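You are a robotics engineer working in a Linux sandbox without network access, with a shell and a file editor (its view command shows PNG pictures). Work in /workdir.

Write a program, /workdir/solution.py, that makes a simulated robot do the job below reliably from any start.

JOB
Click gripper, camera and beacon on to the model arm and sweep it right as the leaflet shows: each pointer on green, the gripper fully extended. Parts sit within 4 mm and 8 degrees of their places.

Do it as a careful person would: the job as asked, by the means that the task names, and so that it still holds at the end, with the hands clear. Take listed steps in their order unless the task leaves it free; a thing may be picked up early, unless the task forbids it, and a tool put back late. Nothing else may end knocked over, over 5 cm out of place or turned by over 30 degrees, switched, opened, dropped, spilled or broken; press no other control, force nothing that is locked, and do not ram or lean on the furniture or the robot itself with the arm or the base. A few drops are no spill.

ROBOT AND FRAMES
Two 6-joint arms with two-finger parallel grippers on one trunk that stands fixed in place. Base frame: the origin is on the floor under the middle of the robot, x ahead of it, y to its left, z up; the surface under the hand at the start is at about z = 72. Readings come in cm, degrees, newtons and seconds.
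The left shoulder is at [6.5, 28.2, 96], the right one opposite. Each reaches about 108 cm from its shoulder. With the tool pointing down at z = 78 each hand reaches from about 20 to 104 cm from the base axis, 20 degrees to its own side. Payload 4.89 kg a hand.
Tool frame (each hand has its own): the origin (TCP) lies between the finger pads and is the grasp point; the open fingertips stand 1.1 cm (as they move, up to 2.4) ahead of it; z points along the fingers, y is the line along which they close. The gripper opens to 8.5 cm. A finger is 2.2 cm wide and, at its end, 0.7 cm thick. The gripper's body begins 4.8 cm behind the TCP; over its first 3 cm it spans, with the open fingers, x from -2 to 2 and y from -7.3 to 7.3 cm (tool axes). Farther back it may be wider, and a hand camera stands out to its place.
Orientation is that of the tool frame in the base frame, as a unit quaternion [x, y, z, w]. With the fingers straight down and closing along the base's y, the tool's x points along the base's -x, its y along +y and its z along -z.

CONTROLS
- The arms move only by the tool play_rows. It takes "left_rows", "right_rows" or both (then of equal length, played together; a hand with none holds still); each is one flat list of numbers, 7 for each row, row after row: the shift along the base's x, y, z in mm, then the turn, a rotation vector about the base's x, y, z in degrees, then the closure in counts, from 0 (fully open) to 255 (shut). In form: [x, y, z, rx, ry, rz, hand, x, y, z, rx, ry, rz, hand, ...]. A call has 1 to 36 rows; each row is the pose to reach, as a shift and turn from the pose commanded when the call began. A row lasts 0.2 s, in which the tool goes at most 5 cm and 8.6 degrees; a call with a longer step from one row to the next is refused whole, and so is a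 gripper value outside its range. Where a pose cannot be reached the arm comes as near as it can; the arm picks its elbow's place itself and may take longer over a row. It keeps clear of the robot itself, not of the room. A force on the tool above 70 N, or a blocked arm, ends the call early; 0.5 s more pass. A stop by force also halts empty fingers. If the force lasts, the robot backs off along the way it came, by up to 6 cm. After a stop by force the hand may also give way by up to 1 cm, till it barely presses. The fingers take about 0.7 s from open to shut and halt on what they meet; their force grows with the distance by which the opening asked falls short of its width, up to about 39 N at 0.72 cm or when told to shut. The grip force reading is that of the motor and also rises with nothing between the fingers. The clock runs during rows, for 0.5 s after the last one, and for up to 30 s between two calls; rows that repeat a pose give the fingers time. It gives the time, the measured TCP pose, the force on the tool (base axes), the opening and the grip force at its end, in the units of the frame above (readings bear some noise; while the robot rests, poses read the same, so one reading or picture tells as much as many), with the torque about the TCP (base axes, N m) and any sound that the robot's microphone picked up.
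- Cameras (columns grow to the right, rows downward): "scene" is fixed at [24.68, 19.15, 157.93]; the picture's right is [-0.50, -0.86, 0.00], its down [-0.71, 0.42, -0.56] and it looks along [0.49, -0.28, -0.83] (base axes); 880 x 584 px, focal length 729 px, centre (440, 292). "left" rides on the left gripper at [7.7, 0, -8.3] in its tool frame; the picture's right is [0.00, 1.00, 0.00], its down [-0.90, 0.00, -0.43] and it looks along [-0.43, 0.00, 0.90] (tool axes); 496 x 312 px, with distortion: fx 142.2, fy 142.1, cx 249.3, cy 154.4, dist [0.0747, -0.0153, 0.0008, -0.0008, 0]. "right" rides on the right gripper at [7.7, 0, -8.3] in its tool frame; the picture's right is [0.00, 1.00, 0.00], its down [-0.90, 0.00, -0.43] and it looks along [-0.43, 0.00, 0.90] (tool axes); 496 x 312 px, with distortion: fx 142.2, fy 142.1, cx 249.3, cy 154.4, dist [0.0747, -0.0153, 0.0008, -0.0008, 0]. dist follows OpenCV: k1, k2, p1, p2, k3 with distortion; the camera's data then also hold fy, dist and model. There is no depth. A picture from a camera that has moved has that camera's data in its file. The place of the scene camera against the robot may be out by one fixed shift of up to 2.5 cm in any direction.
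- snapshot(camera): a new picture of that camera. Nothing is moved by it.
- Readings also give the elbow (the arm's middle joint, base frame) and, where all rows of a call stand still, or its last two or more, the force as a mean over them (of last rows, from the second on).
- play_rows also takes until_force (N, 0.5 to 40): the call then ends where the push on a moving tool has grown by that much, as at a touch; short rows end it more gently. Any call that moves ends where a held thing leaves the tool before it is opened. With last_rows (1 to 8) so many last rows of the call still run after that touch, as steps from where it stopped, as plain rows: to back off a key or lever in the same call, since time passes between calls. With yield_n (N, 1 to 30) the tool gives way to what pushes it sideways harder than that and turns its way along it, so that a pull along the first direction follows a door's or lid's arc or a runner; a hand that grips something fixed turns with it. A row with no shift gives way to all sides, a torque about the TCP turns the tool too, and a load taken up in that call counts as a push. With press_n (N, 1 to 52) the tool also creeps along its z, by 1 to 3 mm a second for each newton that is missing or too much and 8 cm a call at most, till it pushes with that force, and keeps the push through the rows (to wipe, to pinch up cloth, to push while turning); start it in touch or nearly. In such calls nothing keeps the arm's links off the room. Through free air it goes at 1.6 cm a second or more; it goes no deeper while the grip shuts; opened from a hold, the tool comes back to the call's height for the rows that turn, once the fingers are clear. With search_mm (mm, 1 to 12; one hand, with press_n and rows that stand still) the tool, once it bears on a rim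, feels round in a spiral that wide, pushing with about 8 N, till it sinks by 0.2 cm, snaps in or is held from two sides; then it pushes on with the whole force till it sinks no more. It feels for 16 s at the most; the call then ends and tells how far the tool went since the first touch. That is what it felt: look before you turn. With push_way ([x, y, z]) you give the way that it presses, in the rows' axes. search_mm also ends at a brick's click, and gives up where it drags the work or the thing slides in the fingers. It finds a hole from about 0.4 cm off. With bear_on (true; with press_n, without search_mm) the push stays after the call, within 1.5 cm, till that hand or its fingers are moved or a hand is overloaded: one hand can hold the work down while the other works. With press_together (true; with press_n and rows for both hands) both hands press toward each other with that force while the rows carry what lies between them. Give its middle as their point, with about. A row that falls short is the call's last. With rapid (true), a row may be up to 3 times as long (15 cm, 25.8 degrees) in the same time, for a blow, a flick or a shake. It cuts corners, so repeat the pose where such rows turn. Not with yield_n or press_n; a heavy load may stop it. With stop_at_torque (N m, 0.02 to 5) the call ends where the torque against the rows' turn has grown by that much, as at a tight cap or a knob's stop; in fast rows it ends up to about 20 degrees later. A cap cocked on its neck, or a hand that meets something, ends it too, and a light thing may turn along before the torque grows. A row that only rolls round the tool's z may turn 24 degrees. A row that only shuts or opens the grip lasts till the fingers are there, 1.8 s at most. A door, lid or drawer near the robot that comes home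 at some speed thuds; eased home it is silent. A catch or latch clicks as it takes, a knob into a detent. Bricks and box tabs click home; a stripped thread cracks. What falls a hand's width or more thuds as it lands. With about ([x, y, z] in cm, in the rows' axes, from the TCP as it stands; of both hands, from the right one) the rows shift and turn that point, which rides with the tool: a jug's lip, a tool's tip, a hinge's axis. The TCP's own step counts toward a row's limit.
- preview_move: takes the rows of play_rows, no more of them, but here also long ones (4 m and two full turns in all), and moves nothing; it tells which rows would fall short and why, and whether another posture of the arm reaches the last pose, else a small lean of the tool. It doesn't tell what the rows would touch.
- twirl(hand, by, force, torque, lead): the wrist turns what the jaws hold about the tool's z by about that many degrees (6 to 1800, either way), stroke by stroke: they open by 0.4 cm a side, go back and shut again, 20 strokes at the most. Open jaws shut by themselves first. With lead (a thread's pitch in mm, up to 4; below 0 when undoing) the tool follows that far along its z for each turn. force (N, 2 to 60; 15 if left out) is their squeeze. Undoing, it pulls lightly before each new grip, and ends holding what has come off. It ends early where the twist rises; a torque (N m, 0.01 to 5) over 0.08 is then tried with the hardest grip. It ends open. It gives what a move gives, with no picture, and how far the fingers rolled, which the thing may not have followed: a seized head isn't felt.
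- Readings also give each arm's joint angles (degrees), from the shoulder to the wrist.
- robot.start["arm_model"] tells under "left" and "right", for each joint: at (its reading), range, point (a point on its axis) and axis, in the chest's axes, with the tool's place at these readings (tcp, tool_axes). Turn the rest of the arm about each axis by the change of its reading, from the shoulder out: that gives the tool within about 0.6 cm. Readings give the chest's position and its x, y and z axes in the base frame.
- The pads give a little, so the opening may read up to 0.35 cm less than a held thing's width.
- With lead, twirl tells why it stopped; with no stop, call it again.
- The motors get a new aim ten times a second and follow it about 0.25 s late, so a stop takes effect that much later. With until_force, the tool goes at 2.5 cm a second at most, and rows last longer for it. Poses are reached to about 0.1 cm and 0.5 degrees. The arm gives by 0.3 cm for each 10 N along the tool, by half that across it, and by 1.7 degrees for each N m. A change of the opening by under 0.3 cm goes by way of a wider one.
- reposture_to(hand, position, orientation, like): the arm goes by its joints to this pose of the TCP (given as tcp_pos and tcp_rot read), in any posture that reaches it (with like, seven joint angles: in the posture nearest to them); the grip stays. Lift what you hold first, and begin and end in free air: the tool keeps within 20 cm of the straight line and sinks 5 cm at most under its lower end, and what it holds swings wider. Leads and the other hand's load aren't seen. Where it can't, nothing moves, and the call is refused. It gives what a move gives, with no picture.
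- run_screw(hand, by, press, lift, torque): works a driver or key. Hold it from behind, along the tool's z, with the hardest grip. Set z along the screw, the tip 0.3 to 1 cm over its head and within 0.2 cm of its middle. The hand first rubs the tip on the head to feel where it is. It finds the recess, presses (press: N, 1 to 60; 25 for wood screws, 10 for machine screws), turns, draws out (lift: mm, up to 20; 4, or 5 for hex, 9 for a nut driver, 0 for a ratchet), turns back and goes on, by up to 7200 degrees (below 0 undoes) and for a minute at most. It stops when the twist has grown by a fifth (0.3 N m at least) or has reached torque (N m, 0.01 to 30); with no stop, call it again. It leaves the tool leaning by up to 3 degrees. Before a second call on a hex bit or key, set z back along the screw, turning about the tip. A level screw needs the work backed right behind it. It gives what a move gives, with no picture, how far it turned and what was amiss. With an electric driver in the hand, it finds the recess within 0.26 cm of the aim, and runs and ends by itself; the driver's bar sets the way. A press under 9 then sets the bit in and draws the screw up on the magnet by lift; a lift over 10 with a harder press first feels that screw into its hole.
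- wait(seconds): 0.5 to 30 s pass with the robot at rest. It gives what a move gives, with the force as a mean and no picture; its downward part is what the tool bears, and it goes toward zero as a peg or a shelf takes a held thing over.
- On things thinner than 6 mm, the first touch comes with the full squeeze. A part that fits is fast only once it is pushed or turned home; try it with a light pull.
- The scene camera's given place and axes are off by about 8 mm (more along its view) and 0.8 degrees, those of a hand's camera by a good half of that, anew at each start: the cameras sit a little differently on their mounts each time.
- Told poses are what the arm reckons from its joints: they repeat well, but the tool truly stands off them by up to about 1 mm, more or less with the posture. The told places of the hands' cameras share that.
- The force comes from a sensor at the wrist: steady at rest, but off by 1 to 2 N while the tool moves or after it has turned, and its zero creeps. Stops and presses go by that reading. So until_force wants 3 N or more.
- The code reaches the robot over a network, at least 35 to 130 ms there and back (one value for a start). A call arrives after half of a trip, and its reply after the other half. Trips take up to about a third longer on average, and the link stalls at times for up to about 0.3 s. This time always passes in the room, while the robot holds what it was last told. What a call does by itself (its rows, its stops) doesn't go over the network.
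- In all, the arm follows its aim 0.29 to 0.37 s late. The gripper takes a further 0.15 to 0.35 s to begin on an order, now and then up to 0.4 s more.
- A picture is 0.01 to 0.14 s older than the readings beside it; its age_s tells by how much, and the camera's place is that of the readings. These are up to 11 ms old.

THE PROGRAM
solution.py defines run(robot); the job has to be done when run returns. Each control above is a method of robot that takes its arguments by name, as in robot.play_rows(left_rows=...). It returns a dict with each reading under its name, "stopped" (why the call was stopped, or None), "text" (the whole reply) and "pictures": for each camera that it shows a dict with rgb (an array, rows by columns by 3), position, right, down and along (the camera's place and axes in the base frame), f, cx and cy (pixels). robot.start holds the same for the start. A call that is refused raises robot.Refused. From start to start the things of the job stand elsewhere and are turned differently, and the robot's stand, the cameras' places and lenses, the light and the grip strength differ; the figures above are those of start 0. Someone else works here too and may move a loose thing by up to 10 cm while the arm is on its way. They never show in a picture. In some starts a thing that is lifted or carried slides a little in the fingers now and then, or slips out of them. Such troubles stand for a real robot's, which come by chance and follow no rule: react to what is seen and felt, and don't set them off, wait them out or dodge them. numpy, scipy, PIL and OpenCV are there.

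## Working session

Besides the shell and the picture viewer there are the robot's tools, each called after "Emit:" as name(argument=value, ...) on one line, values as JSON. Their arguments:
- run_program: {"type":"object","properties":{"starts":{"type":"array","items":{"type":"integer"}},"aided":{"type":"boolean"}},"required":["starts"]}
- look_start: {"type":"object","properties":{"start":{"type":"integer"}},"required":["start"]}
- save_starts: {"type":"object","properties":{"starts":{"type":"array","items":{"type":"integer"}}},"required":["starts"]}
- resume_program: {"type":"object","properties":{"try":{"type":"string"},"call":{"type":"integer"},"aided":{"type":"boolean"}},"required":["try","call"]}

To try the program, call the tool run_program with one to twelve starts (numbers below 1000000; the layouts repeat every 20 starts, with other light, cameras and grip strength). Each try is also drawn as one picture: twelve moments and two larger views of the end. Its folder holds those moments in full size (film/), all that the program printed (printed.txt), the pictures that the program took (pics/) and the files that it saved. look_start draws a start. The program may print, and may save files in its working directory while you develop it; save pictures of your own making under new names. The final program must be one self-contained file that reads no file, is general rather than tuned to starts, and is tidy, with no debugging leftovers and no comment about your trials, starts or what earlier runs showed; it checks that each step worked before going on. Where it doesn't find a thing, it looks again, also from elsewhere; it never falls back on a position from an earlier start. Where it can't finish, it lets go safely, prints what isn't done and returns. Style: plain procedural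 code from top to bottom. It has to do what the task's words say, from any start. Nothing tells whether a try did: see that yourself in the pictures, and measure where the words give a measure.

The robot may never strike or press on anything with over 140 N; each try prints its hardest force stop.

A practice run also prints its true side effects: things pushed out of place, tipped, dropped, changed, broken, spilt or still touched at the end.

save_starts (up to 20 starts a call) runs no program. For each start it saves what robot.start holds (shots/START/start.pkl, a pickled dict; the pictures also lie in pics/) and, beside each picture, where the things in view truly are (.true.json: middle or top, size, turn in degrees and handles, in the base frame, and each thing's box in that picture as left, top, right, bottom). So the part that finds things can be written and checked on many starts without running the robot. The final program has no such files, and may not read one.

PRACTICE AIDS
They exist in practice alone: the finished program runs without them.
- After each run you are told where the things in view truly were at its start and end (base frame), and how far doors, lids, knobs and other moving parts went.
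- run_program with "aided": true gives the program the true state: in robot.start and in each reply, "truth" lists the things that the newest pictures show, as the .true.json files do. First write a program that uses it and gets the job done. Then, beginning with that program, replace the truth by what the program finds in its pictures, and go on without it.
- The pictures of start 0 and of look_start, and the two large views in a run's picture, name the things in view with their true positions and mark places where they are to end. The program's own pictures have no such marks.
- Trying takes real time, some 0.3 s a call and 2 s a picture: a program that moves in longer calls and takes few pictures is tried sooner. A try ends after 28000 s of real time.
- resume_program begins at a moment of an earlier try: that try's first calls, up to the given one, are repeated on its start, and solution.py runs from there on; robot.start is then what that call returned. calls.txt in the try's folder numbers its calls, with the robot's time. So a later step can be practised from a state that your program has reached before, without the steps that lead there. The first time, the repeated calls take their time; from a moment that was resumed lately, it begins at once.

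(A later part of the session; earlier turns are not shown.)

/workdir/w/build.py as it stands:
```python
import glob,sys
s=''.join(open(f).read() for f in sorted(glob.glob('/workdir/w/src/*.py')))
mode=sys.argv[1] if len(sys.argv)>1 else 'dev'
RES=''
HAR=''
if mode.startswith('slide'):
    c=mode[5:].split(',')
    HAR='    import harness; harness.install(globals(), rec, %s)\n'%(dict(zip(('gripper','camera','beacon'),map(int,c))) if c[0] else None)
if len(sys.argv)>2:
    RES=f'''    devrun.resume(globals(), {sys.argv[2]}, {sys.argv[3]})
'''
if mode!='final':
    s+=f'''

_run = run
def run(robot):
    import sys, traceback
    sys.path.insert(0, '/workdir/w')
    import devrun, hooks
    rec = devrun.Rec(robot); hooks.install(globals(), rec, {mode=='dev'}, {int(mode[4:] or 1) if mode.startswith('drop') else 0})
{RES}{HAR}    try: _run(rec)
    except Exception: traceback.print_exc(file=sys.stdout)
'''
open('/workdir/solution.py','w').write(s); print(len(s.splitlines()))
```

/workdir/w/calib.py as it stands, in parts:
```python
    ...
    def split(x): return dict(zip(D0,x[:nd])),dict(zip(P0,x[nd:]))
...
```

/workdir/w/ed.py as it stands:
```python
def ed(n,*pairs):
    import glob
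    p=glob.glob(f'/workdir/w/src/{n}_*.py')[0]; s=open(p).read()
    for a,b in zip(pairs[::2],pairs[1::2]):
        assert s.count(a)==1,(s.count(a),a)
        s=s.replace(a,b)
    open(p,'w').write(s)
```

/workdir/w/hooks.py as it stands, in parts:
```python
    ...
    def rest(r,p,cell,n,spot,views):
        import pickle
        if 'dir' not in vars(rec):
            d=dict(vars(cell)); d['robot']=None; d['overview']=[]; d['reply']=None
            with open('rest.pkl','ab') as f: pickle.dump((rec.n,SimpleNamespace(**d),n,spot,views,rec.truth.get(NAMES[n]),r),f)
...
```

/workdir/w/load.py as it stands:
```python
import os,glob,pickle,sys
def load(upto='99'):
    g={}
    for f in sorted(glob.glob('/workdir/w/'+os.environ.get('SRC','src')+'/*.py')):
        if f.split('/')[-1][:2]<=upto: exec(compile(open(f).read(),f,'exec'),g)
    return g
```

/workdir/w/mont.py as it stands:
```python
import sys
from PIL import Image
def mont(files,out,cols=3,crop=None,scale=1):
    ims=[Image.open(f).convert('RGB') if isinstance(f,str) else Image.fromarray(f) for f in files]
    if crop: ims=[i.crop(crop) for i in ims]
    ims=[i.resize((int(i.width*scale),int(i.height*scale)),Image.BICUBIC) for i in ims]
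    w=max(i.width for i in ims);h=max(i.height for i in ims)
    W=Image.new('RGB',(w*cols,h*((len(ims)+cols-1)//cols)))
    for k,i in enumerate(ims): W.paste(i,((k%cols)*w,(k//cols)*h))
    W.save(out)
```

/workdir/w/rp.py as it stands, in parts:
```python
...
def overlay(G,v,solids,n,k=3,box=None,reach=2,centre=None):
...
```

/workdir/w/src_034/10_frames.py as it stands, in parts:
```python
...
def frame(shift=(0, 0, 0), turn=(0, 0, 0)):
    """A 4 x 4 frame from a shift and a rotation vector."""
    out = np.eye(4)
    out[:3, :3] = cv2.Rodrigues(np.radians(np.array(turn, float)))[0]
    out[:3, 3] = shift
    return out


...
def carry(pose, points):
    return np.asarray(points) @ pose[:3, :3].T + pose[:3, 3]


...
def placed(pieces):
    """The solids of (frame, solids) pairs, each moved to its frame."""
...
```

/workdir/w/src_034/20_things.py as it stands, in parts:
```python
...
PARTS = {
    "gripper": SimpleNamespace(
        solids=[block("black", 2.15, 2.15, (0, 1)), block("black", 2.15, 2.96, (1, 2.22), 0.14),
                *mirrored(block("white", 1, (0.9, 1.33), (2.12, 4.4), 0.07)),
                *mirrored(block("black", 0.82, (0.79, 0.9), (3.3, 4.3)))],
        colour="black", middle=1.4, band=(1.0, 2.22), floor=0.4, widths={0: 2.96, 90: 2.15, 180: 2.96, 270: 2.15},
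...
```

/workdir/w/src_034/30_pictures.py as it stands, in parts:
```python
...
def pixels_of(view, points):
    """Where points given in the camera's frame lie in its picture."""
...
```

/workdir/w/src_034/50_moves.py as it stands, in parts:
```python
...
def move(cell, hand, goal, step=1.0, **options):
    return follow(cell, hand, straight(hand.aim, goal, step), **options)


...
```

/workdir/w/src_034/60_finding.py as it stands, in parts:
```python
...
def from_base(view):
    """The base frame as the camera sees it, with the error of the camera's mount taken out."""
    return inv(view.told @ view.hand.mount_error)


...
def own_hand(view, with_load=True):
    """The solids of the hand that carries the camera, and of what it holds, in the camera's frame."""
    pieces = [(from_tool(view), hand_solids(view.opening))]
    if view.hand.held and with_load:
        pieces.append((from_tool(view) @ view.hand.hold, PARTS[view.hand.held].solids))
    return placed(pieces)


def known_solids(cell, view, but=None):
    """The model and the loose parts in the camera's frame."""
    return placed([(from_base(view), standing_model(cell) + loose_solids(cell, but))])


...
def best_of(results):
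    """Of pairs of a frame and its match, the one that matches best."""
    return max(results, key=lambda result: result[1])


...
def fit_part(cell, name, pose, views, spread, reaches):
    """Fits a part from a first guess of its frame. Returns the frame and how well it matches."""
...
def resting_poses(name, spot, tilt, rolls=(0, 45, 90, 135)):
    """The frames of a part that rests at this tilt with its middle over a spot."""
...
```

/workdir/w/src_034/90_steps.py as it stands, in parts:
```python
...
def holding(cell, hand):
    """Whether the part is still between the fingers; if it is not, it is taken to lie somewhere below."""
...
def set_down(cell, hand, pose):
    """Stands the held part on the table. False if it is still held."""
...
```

View /workdir/runs/034_start213/film.png

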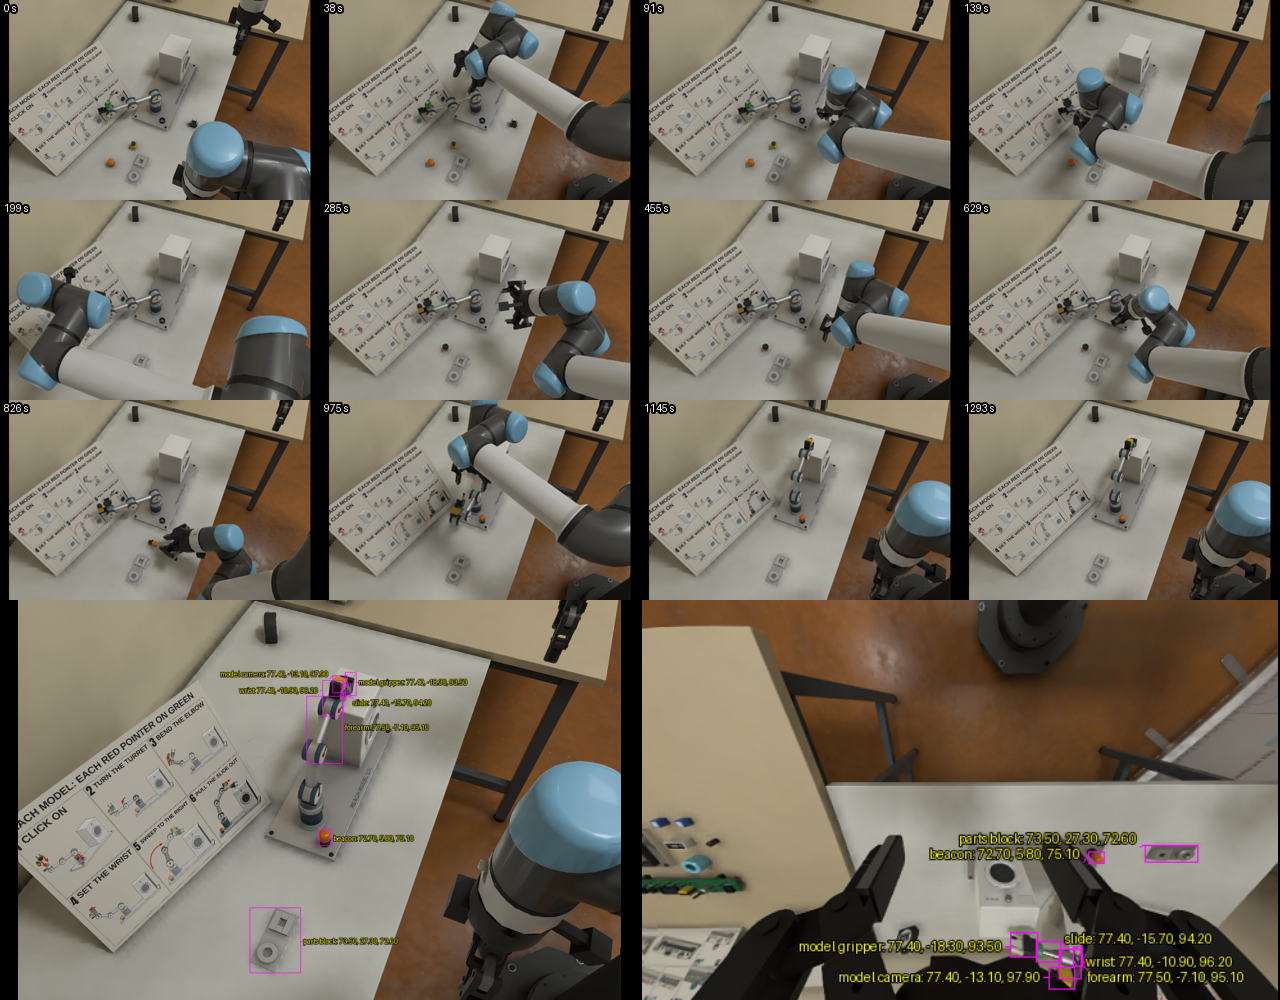

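```bash
cd /workdir/w; export OMP_NUM_THREADS=1 OPENBLAS_NUM_THREADS=1; cat > r3.py <<'E'
from rp import *
import pickle,sys
g=load('99'); G=SimpleNamespace(**g)
f=open(sys.argv[1]+'/rest.pkl','rb'); ims=[]
while True:
    try: n,cell,name,spot,views,truth,r=pickle.load(f)
    except EOFError: break
    pose,m=r; print(n,name,spot,'match %.2f'%m,'mid',G.carry(pose,G.Z*2),'axis',pose[:3,2],len(views))
    if n>int(sys.argv[2]) and n<int(sys.argv[3]):
      for v in views:
        s=G.placed([(G.from_base(v)@pose,G.PARTS[name].solids)])
        ims.append(overlay(G,v,s+G.own_hand(v)+G.known_solids(cell,v,name),len(s),k=4,box=56,centre=G.pixels_of(v,G.carry(G.from_base(v),spot+[0,0,2]))))
W=np.vstack([np.hstack((ims+[0*ims[0]]*6)[i:i+6]) for i in range(0,len(ims),6)]); cv2.imwrite('a.png',W[...,::-1])
E
python r3.py ../runs/034_start213 150 345
```

```text
38 gripper [61.2   2.4  71.91] match 0.74 mid [60.48  2.17 73.95] axis [-0.01  0.01  1.  ] 3
68 camera [78.4  19.6  71.94] match 0.80 mid [78.41 19.85 73.91] axis [ 0. -0.  1.] 3
97 beacon [83.2  29.2  72.02] match 0.76 mid [83.   29.11 74.02] axis [-0.01 -0.    1.  ] 3
125 beacon [79.6  24.   72.02] match 0.20 mid [80.32 22.62 73.53] axis [-0.5   0.78 -0.37] 3
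155 beacon [78.8  21.6  71.94] match 0.14 mid [78.96 21.85 74.77] axis [ 0.02  0.08 -1.  ] 3
168 beacon [78.4  21.6  71.94] match 0.13 mid [79.6 21.9 73.1] axis [-0.98 -0.03 -0.2 ] 3
197 beacon [78.4  21.6  71.96] match 0.16 mid [79.69 21.98 73.18] axis [-0.95  0.13 -0.27] 3
209 beacon [78.4  21.6  71.96] match 0.13 mid [78.93 21.86 74.7 ] axis [ 0.03  0.08 -1.  ] 3
243 beacon [78.4  21.6  71.93] match 0.14 mid [79.54 21.74 73.18] axis [-0.98 -0.09 -0.17] 3
256 beacon [78.8  20.8  71.93] match 0.29 mid [80.37 21.54 74.14] axis [-0.03 -0.04 -1.  ] 3
292 beacon [78.8  20.8  71.93] match 0.24 mid [80.36 21.48 74.08] axis [ 0.11  0.07 -0.99] 3
322 beacon [78.4  21.6  71.96] match 0.14 mid [79.64 21.63 73.11] axis [-0.95 -0.22 -0.21] 3
334 beacon [79.6  20.   71.96] match 0.58 mid [80.77 21.72 73.81] axis [-0.03 -0.04 -1.  ] 3
371 beacon [71.2  15.6  71.96] match 0.76 mid [72.01 16.   73.11] axis [-1. -0. -0.] 3
```

View /workdir/w/a.png

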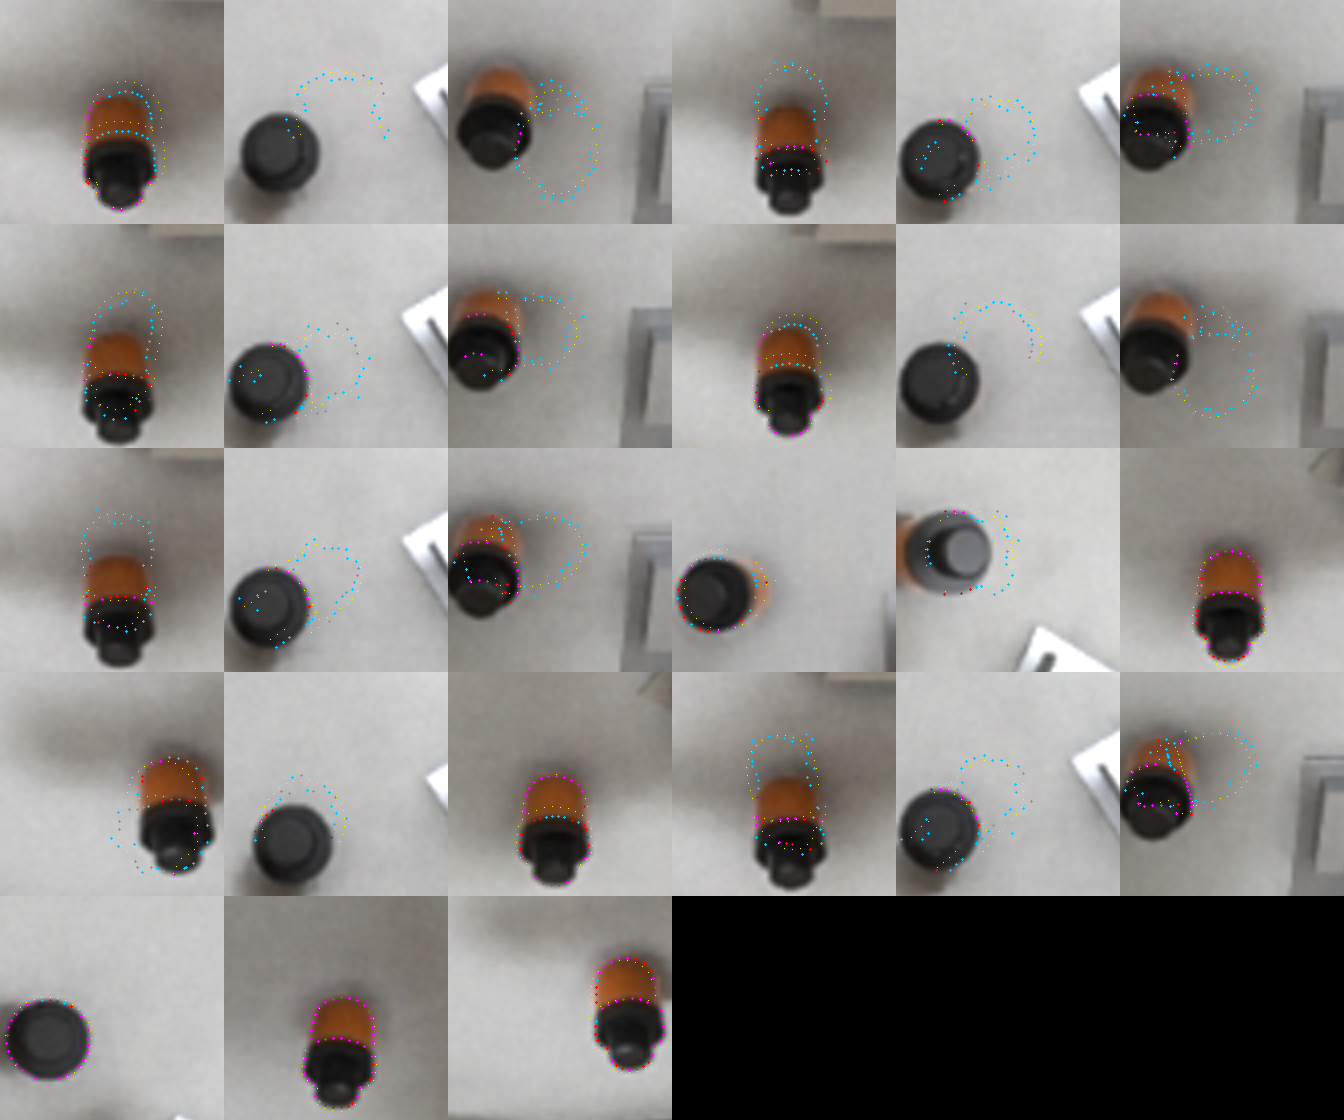

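```bash
cd /workdir/w; cat fe.py; ls -la ../runs/*/rest.pkl | wc -l; du -ch ../runs/*/rest.pkl | tail -1; ls ../runs/*/rest.pkl | sed -E 's/.*runs\/([0-9]+)_.*/\1/' | uniq -c | tr '\n' ' '
```

```text
"""fe.py SRC TAG HALF [fns]: rerun stored fits with a source dir"""
import os,sys
if __name__=='__main__': os.environ['SRC']=sys.argv[1]
from rp import *
import pickle,glob,hooks
g=load('99'); G=SimpleNamespace(**g); last=[0]
f0=g['fit']
def fit(*a):
    r=f0(*a); last[0]=r[1]; return r
g['fit']=fit
b0=g['best_of']
def cases(f,want=None):
    out,pics=pickle.load(open(f,'rb'))
    for c in out:
        if want and not want(c): continue
        cell,a=pickle.loads(c.blob)
        def back(v):
            v.lens['rgb']=pics[v.lens['rgb']]; w=G.make_view(v.hand,v.lens); w.opening=v.opening; return w
        a=[back(x) if hasattr(x,'lens') else [back(v) for v in x] if isinstance(x,list) and x and hasattr(x[0],'lens') else x for x in a]
        yield c,cell,a
H={'gripper':2.2,'camera':1.9,'beacon':1.9}
def perr(name,pose,T):
    t=T.get(hooks.NAMES[name])
    if not t: return np.full(5,np.nan)
    sym=180 if name=='gripper' else 90
    dy=0 if name=='beacon' or t['tilt']>20 else (np.degrees(np.arctan2(pose[1,0],pose[0,0]))-t['yaw']+sym/2)%sym-sym/2
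    return np.r_[G.carry(pose,G.Z*H[name])-t['centre'],np.degrees(np.arccos(np.clip(pose[2,2],-1,1)))-t['tilt'],dy]
def merr(cell,T):
    try: j=np.array([T['turret']['now'],T['upper arm']['now']+90,T['forearm']['now'],T['wrist']['now'],T['slide']['now']])
    except KeyError: return np.full(8,np.nan)
    return np.r_[cell.base[:3,3]-(T['turret']['pivot'][:2]+[72]),cell.joints-j]
def one(c,cell,a):
    if c.fn=='fit_hold':
        ms=[]; g['best_of']=lambda rs:(ms.append(b0(rs)),ms[-1])[1]
        g[c.fn](cell,*a); g['best_of']=b0; h=a[0]
        return h.held,ms[0][1],perr(h.held,h.tool@h.hold,c.truth)
    r=g[c.fn](cell,*a)
    if c.fn in('fit_part','fit_resting'): return a[0],r[1],perr(a[0],r[0],c.truth)
    return 'model',last[0],merr(cell,c.truth)
if __name__=='__main__':
    res=[]; fns=sys.argv[4:]
    for f in sorted(glob.glob('fits/*.pkl'))[int(sys.argv[3])::2]:
        for c,cell,a in cases(f,lambda c:not fns or c.fn in fns):
            res.append((c.run,c.n,c.fn,c.who,*one(c,cell,a)))
    pickle.dump(res,open(f'fe_{sys.argv[2]}_{sys.argv[3]}.pkl','wb'))
96
5.7G	total
      8 018       8 019       6 021       8 022       8 023       6 024       6 025      10 026       6 027       4 031       4 032      10 033      12 034 
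```

```bash
cd /workdir/w; export OMP_NUM_THREADS=1 OPENBLAS_NUM_THREADS=1; df -h /workdir | tail -1; cat > r4.py <<'E'
"""rerun fit_resting on the stored cases with variants, and with the spot pushed off"""
from rp import *
import pickle,sys,glob,time
g=load('99'); G=SimpleNamespace(**g); rng=np.random.default_rng(0)
def variant(reach0,reach1,sp):
    def fr(cell,name,spot,views):
        results=[]
        for tilts,lean,reaches in (((0,),1.5,reach0),((90,180),10,reach1)):
            rough=[G.fit_part(cell,name,pose,views,(sp,sp,.7,lean,lean,20),reaches) for tilt in tilts for pose in G.resting_poses(name,spot,tilt)]
            results+=[G.fit_part(cell,name,pose,views,(.3,.3,.2,lean,lean,8),(3,2,1.5,1.5)) for pose,_ in sorted(rough,key=lambda r:-r[1])[:4]]
            pose,match=G.best_of(results)
            if match>G.GOOD_MATCH: break
        return pose,match
    return fr
old=(7,5,3,2)
V=[variant(old,old,.8),variant((14,10,7,5,3,2),(14,10,7,5,3,2),1.2),variant((20,14,10,7,5,3,2),(20,14,10,7,5,3,2),1.2)]
out=[]
for d in sorted(glob.glob('../runs/*/rest.pkl'))[int(sys.argv[1])::2]:
    if int(d.split('/')[2][:3])<22: continue
    f=open(d,'rb')
    while True:
        try: n,cell,name,spot,views,truth,r=pickle.load(f)
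        except EOFError: break
        odd=r[1]<.64 or r[0][2,2]<.9
        if not odd and rng.random()>.25: continue
        try:
            row=[]
            for v in V:
                t=time.process_time(); p,m=v(cell,name,spot,views); row.append((p,m,time.process_time()-t))
        except AttributeError as e: print(d,e); break
        best=max(row,key=lambda x:x[1])[0]; mid=lambda p:G.carry(p,G.Z*2)
        print(d.split('/')[2],n,name,'odd' if odd else 'ok','tilt%.0f'%np.degrees(np.arccos(min(1,best[2,2]))),'off%.1f'%np.linalg.norm((mid(best)-spot)[:2]),' '.join('%.2f'%x[1] for x in row),'|',' '.join('%.0f'%x[2] for x in row),flush=True)
E
(python r4.py 0 > o1.txt 2>&1 & python r4.py 1 > o2.txt 2>&1; wait); cat o1.txt o2.txt | wc -l
```

```text
/dev/vda        252G   20G   62G  24% /
228
```

```bash
cd /workdir/w; cat o1.txt o2.txt | awk '{a=$7;b=$8;c=$9; mx=a;if(b>mx)mx=b;if(c>mx)mx=c; mn=a;if(b<mn)mn=b;if(c<mn)mn=c; if(mx-mn>0.04)print}' | sort; echo; cat o1.txt o2.txt | awk '{for(i=0;i<3;i++){s[i]+=$(7+i)>0.46; t[i]+=$(11+i)}} END{print NR,s[0],s[1],s[2],t[0],t[1],t[2]}'; echo; cat o1.txt o2.txt | awk '$9<0.46' | sort | head -60
```

```text
023_start28 71 gripper odd tilt77 off1.7 0.24 0.32 0.33 | 2 3 3
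024_start36 213 beacon odd tilt92 off2.7 0.19 0.67 0.67 | 0 1 1
024_start36 284 beacon odd tilt1 off2.8 0.19 0.27 0.65 | 0 1 0
024_start38 203 gripper odd tilt159 off2.2 0.17 0.29 0.31 | 2 3 3
024_start38 210 gripper odd tilt108 off1.6 0.25 0.31 0.31 | 2 3 3
024_start38 222 gripper odd tilt101 off0.8 0.28 0.34 0.30 | 2 3 3
024_start38 237 gripper odd tilt74 off1.1 0.28 0.30 0.33 | 2 3 3
024_start38 309 gripper odd tilt92 off2.0 0.24 0.29 0.28 | 2 3 4
024_start38 316 gripper odd tilt94 off0.9 0.25 0.27 0.30 | 2 3 3
024_start38 370 gripper odd tilt81 off1.8 0.23 0.28 0.26 | 2 3 3
024_start38 409 gripper odd tilt88 off2.1 0.20 0.25 0.24 | 2 3 3
024_start38 479 gripper odd tilt98 off1.7 0.24 0.26 0.28 | 2 3 3
024_start38 596 gripper odd tilt84 off0.6 0.24 0.29 0.29 | 2 3 3
024_start38 625 gripper odd tilt85 off2.3 0.26 0.30 0.24 | 2 3 3
024_start38 659 gripper odd tilt97 off1.4 0.22 0.24 0.26 | 2 2 3
024_start38 694 gripper odd tilt87 off2.7 0.23 0.25 0.28 | 2 3 3
024_start38 727 gripper odd tilt79 off0.8 0.26 0.24 0.28 | 2 3 3
025_start40 64 gripper odd tilt91 off0.9 0.19 0.23 0.22 | 2 3 3
025_start47 204 beacon odd tilt84 off2.1 0.49 0.78 0.78 | 0 1 1
025_start47 211 beacon odd tilt86 off1.7 0.10 0.18 0.14 | 0 1 1
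025_start51 234 beacon odd tilt0 off2.0 0.24 0.74 0.73 | 0 0 0
031_start10 355 gripper odd tilt91 off2.0 0.24 0.28 0.23 | 2 3 3
031_start10 530 gripper odd tilt90 off1.4 0.59 0.83 0.83 | 2 2 3
032_start5 166 gripper odd tilt97 off0.8 0.16 0.28 0.25 | 3 4 4
032_start5 198 gripper odd tilt105 off2.0 0.21 0.22 0.26 | 2 2 3
032_start5 273 gripper odd tilt98 off0.5 0.21 0.27 0.27 | 2 3 3
032_start5 297 gripper odd tilt100 off0.8 0.24 0.28 0.27 | 2 2 3
032_start5 313 gripper odd tilt86 off1.5 0.17 0.23 0.27 | 2 2 3
032_start5 343 gripper odd tilt103 off1.6 0.22 0.26 0.26 | 2 2 3
032_start5 434 gripper odd tilt103 off1.5 0.21 0.25 0.25 | 2 2 3
032_start5 448 gripper odd tilt88 off2.1 0.26 0.33 0.33 | 2 2 3
032_start5 591 gripper odd tilt86 off1.0 0.16 0.23 0.24 | 2 2 3
032_start5 621 gripper odd tilt168 off1.1 0.24 0.28 0.27 | 2 2 3
032_start5 668 gripper odd tilt165 off2.6 0.17 0.19 0.26 | 2 3 3
032_start5 682 gripper odd tilt174 off1.0 0.24 0.30 0.30 | 2 3 3
032_start5 714 gripper odd tilt166 off1.2 0.20 0.19 0.23 | 2 3 3
032_start5 744 gripper odd tilt82 off1.3 0.21 0.25 0.25 | 2 3 3
032_start5 785 gripper odd tilt96 off0.8 0.16 0.29 0.23 | 2 3 3
032_start5 791 gripper odd tilt165 off2.0 0.21 0.26 0.26 | 2 3 3
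032_start5 816 gripper odd tilt114 off0.9 0.19 0.25 0.23 | 2 3 3
034_start213 125 beacon odd tilt178 off2.6 0.20 0.71 0.71 | 0 1 1
034_start213 155 beacon odd tilt178 off2.1 0.14 0.70 0.69 | 0 1 1
034_start213 168 beacon odd tilt179 off2.5 0.13 0.68 0.68 | 0 1 1
034_start213 197 beacon odd tilt179 off2.5 0.16 0.70 0.69 | 0 1 1
034_start213 209 beacon odd tilt178 off2.5 0.13 0.65 0.66 | 0 1 1
034_start213 243 beacon odd tilt179 off2.5 0.14 0.69 0.69 | 1 1 1
034_start213 256 beacon odd tilt176 off2.2 0.29 0.66 0.66 | 0 1 1
034_start213 292 beacon odd tilt177 off2.3 0.24 0.68 0.68 | 1 1 1
034_start213 322 beacon odd tilt178 off2.5 0.14 0.70 0.69 | 0 1 1
034_start213 334 beacon odd tilt179 off2.1 0.58 0.69 0.69 | 0 1 1
034_start228 116 beacon odd tilt1 off1.8 0.23 0.67 0.68 | 0 0 0

228 140 152 153 238 359 396

023_start28 65 gripper odd tilt168 off1.1 0.27 0.24 0.27 | 2 2 3
023_start28 71 gripper odd tilt77 off1.7 0.24 0.32 0.33 | 2 3 3
024_start38 141 gripper odd tilt95 off1.7 0.27 0.28 0.26 | 2 3 3
024_start38 154 gripper odd tilt91 off1.1 0.27 0.28 0.27 | 2 3 3
024_start38 170 gripper odd tilt84 off1.2 0.27 0.28 0.28 | 2 2 3
024_start38 196 gripper odd tilt87 off0.6 0.29 0.27 0.27 | 2 3 3
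024_start38 203 gripper odd tilt159 off2.2 0.17 0.29 0.31 | 2 3 3
024_start38 210 gripper odd tilt108 off1.6 0.25 0.31 0.31 | 2 3 3
024_start38 222 gripper odd tilt101 off0.8 0.28 0.34 0.30 | 2 3 3
024_start38 237 gripper odd tilt74 off1.1 0.28 0.30 0.33 | 2 3 3
024_start38 246 gripper odd tilt108 off1.5 0.36 0.35 0.33 | 2 3 3
024_start38 270 gripper odd tilt94 off0.7 0.31 0.31 0.30 | 2 3 4
024_start38 282 gripper odd tilt82 off0.9 0.30 0.32 0.32 | 2 3 3
024_start38 303 gripper odd tilt88 off0.8 0.30 0.31 0.28 | 2 3 3
024_start38 309 gripper odd tilt92 off2.0 0.24 0.29 0.28 | 2 3 4
024_start38 316 gripper odd tilt94 off0.9 0.25 0.27 0.30 | 2 3 3
024_start38 325 gripper odd tilt85 off1.4 0.27 0.28 0.27 | 3 3 3
024_start38 350 gripper odd tilt83 off2.6 0.26 0.26 0.28 | 2 3 3
024_start38 364 gripper odd tilt97 off1.3 0.32 0.32 0.32 | 2 2 3
024_start38 370 gripper odd tilt81 off1.8 0.23 0.28 0.26 | 2 3 3
024_start38 399 gripper odd tilt88 off2.3 0.26 0.27 0.30 | 2 3 3
024_start38 409 gripper odd tilt88 off2.1 0.20 0.25 0.24 | 2 3 3
024_start38 442 gripper odd tilt69 off1.6 0.23 0.26 0.25 | 2 3 3
024_start38 463 gripper odd tilt169 off1.3 0.20 0.22 0.23 | 2 2 3
024_start38 479 gripper odd tilt98 off1.7 0.24 0.26 0.28 | 2 3 3
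024_start38 507 gripper odd tilt90 off1.3 0.23 0.24 0.25 | 2 3 3
024_start38 538 gripper odd tilt88 off0.8 0.26 0.28 0.26 | 2 3 3
024_start38 545 gripper odd tilt99 off1.3 0.20 0.23 0.24 | 2 3 3
024_start38 564 gripper odd tilt93 off1.4 0.22 0.24 0.21 | 2 3 3
024_start38 572 gripper odd tilt178 off0.6 0.26 0.26 0.24 | 2 3 3
024_start38 596 gripper odd tilt84 off0.6 0.24 0.29 0.29 | 2 3 3
024_start38 625 gripper odd tilt85 off2.3 0.26 0.30 0.24 | 2 3 3
024_start38 635 gripper odd tilt102 off0.5 0.22 0.21 0.22 | 2 2 3
024_start38 659 gripper odd tilt97 off1.4 0.22 0.24 0.26 | 2 2 3
024_start38 674 gripper odd tilt88 off0.8 0.30 0.30 0.29 | 2 3 3
024_start38 694 gripper odd tilt87 off2.7 0.23 0.25 0.28 | 2 3 3
024_start38 703 gripper odd tilt86 off1.1 0.23 0.24 0.23 | 2 3 3
024_start38 727 gripper odd tilt79 off0.8 0.26 0.24 0.28 | 2 3 3
024_start38 750 gripper odd tilt91 off1.2 0.21 0.23 0.23 | 2 3 3
025_start40 64 gripper odd tilt91 off0.9 0.19 0.23 0.22 | 2 3 3
025_start40 71 gripper odd tilt101 off0.9 0.24 0.25 0.25 | 2 3 3
025_start47 211 beacon odd tilt86 off1.7 0.10 0.18 0.14 | 0 1 1
027_start61 104 beacon odd tilt1 off0.1 0.33 0.33 0.33 | 0 1 1
031_start0 305 camera odd tilt103 off2.7 0.10 0.09 0.12 | 2 2 2
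031_start10 298 gripper odd tilt96 off0.7 0.39 0.39 0.41 | 2 3 3
031_start10 355 gripper odd tilt91 off2.0 0.24 0.28 0.23 | 2 3 3
032_start5 150 gripper odd tilt175 off1.5 0.29 0.29 0.29 | 2 3 4
032_start5 166 gripper odd tilt97 off0.8 0.16 0.28 0.25 | 3 4 4
032_start5 173 gripper odd tilt91 off1.0 0.23 0.26 0.24 | 2 4 3
032_start5 198 gripper odd tilt105 off2.0 0.21 0.22 0.26 | 2 2 3
032_start5 211 gripper odd tilt161 off1.8 0.31 0.31 0.31 | 2 3 3
032_start5 273 gripper odd tilt98 off0.5 0.21 0.27 0.27 | 2 3 3
032_start5 297 gripper odd tilt100 off0.8 0.24 0.28 0.27 | 2 2 3
032_start5 313 gripper odd tilt86 off1.5 0.17 0.23 0.27 | 2 2 3
032_start5 343 gripper odd tilt103 off1.6 0.22 0.26 0.26 | 2 2 3
032_start5 434 gripper odd tilt103 off1.5 0.21 0.25 0.25 | 2 2 3
032_start5 448 gripper odd tilt88 off2.1 0.26 0.33 0.33 | 2 2 3
032_start5 455 gripper odd tilt98 off1.0 0.24 0.26 0.27 | 2 2 3
032_start5 495 gripper odd tilt104 off1.6 0.23 0.24 0.24 | 2 3 3
032_start5 538 gripper odd tilt175 off1.5 0.31 0.31 0.32 | 2 2 3
```

```bash
cd /workdir/w; export OMP_NUM_THREADS=1 OPENBLAS_NUM_THREADS=1
cat o1.txt o2.txt | awk '$9>0.34 && $9<0.62' | sort
python - <<'E'
from ed import ed
ed('60','(0.8, 0.8, 0.7, lean, lean, 20), (7, 5, 3, 2))','(1.2, 1.2, 0.7, lean, lean, 20), (20, 14, 10, 7, 5, 3, 2))')
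ed('90','''    """Takes a part and lifts it. False if it was not where it had been, or was not caught as planned."""''',
'''    """Takes a part and lifts it. False if it was not where it had been, or was not caught or kept as planned."""''',
'''            off = (inv(hand.tool) @ cell.loose.pop(name) - inv(plan.grasp)) @ np.r_[Z * part.middle, 1]
''','''            pose = cell.loose.pop(name)
            off = (inv(hand.tool) @ pose - inv(plan.grasp)) @ np.r_[Z * part.middle, 1]
''','''            move(cell, hand, frame(Z * 3.5) @ hand.aim, 0.5)
            return holding(cell, hand)
''','''            move(cell, hand, frame(Z * 3.5) @ hand.aim, 0.5)
            if holding(cell, hand) and abs(hand.opening - plan.width) > 0.35:
                set_down(cell, hand, pose)
            return holding(cell, hand)
''','''    move(cell, hand, frame(way * 2) @ hand.aim, 0.5)
    return False
''','''    move(cell, hand, frame(way * 2) @ hand.aim, 0.5)
    return cell.latched[name] and not holding(cell, hand)
''','''                cell.seated.append(name)
''','''                cell.loose.pop(name, None)
                cell.seated.append(name)
''')
E
cat harness.py; python dry.py plain 5 1
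```

```text
024_start31 149 camera odd tilt1 off0.3 0.59 0.59 0.60 | 2 2 3
024_start31 275 camera odd tilt0 off0.3 0.60 0.59 0.59 | 2 3 3
024_start32 217 beacon odd tilt92 off0.6 0.60 0.60 0.60 | 0 1 1
024_start32 250 beacon odd tilt92 off0.5 0.61 0.60 0.61 | 0 1 1
024_start32 267 beacon odd tilt89 off0.5 0.61 0.61 0.61 | 0 1 1
024_start36 175 camera odd tilt1 off0.0 0.61 0.61 0.61 | 2 2 3
026_start48 102 camera odd tilt2 off0.2 0.56 0.57 0.56 | 1 2 2
026_start48 37 gripper odd tilt1 off0.6 0.59 0.59 0.59 | 2 3 3
026_start48 88 camera odd tilt1 off0.1 0.61 0.61 0.61 | 1 2 2
031_start0 236 camera odd tilt1 off0.1 0.61 0.60 0.60 | 2 3 3
031_start10 275 gripper odd tilt90 off1.0 0.46 0.45 0.46 | 3 3 3
031_start10 298 gripper odd tilt96 off0.7 0.39 0.39 0.41 | 2 3 3
031_start10 387 gripper odd tilt94 off0.1 0.48 0.51 0.50 | 2 3 3
031_start10 452 gripper odd tilt178 off1.0 0.46 0.46 0.46 | 2 3 3
031_start10 460 gripper odd tilt95 off0.4 0.46 0.46 0.46 | 2 3 3
033_start205 160 beacon odd tilt1 off0.3 0.42 0.43 0.43 | 1 1 1
033_start211 233 beacon odd tilt174 off1.1 0.57 0.57 0.58 | 1 1 1
"""practice: parts are gripped too high and askew while the program believes the planned hold"""
import numpy as np,copy,pickle
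from types import SimpleNamespace
from hooks import NAMES
def install(g,rec,counts=None,seed=0):
    G=SimpleNamespace(**g); rng=np.random.default_rng(int(abs(rec.start['left_tcp_pos'][0])*100)+seed)
    S=SimpleNamespace(on=False,true=None,tag=None)
    pick0=g['pick_up']
    def pick(cell,name,plan):
        direct=S.on and np.linalg.norm((plan.target-G.seat_of(cell,name))[:3,3])<.1
        P=np.eye(4); sl=sw=0
        if direct and rng.random()<.85:
            part=G.PARTS[name]; bite=G.covered(plan.grasp,plan.width,part.band,part.face)
            sl,sw=min(rng.uniform(.25,.6),bite-.3),rng.uniform(-5,5)*(1 if name!='beacon' else .4)
            mid=G.frame(G.Z*(np.mean(part.band)+.3)); P=G.frame(G.Z*sl)@mid@G.spin(plan.grasp[:3,1],sw)@np.linalg.inv(mid)
        p2=copy.copy(plan); p2.grasp=P@plan.grasp
        r=pick0(cell,name,p2)
        if r:
            S.true=plan.hand.hold; plan.hand.hold=plan.hand.hold@P; S.tag=(round(sl,2),round(sw,1))
            if direct: f=plan.turn@plan.grasp; print(f'[{rec.n}] TRIAL {name} slid {sl:.2f} swung {sw:.1f} lean {np.degrees(np.arcsin(f[1,2])):.0f} cam{np.sign(f[1,0]):+.0f}')
        return r
    g['pick_up']=pick
    hold0=g['fit_hold']
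    def hold(cell,hand,view):
        before=hand.hold; d=dict(vars(cell)); d['robot']=None; d['overview']=[]; d['reply']=None
        if S.on and 'dir' not in vars(rec):
            with open('holds.pkl','ab') as f: pickle.dump((rec.n,SimpleNamespace(**d),view,S.true,S.tag,rec.truth.get(NAMES[hand.held])),f)
        hold0(cell,hand,view)
        e=np.linalg.inv(S.true)@hand.hold; sh,tu=G.difference(np.eye(4),e)
        if S.on: print(f'[{rec.n}]     err foot {np.linalg.norm(sh[:2]):.2f} z {sh[2]:+.2f} swing {tu@S.true[1,:3]:+.1f}')
    g['fit_hold']=hold
    if counts is None: S.on=True; return
    def work(cell):
        g['take_stock'](cell)
        for name in G.PARTS:
            while counts[name]>0 or not G.is_on(cell,name):
                if G.is_on(cell,name):
                    S.on=False; cell.failures=0; cell.seated.remove(name); cell.loose[name]=G.seat_of(cell,name)
                    plan=g['plan_standing'](cell,name); g['use'](cell,plan.hand)
                    if g['pick_up'](cell,name,plan): g['set_down'](cell,plan.hand,plan.target@plan.turn)
                    g['put_away'](cell,plan.hand); g['look_at_model'](cell)
                S.on=counts[name]>0; counts[name]-=1; n0=rec.n
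                g['click_on'](cell,name); print(f'[{rec.n}] ON {name} after {rec.n-n0}')
            if not any(c>0 for c in counts.values()): return
    g['work']=work; g['undone']=lambda cell:[n for n,c in counts.items() if c>0]
5 gl8 (z100/30) cl12 (z97/25) bl4 (z81/20) tul>0 ell>48 wrl>41 shr>105 slr>3  0 rows 2163 calls 247 cpu 14 route 7
1 gl0 (z98/32) cl4 (z91/45) bl4 (z87/20) tul>0 ell>48 wrl>41 shl>58 [slow 2.8 m0.1] shl>105 slr>3  0 rows 2580 calls 273 cpu 18 route 13
```

```bash
cd /workdir/w; cp -r src src_035; python build.py drop3
```

```text
1674
```

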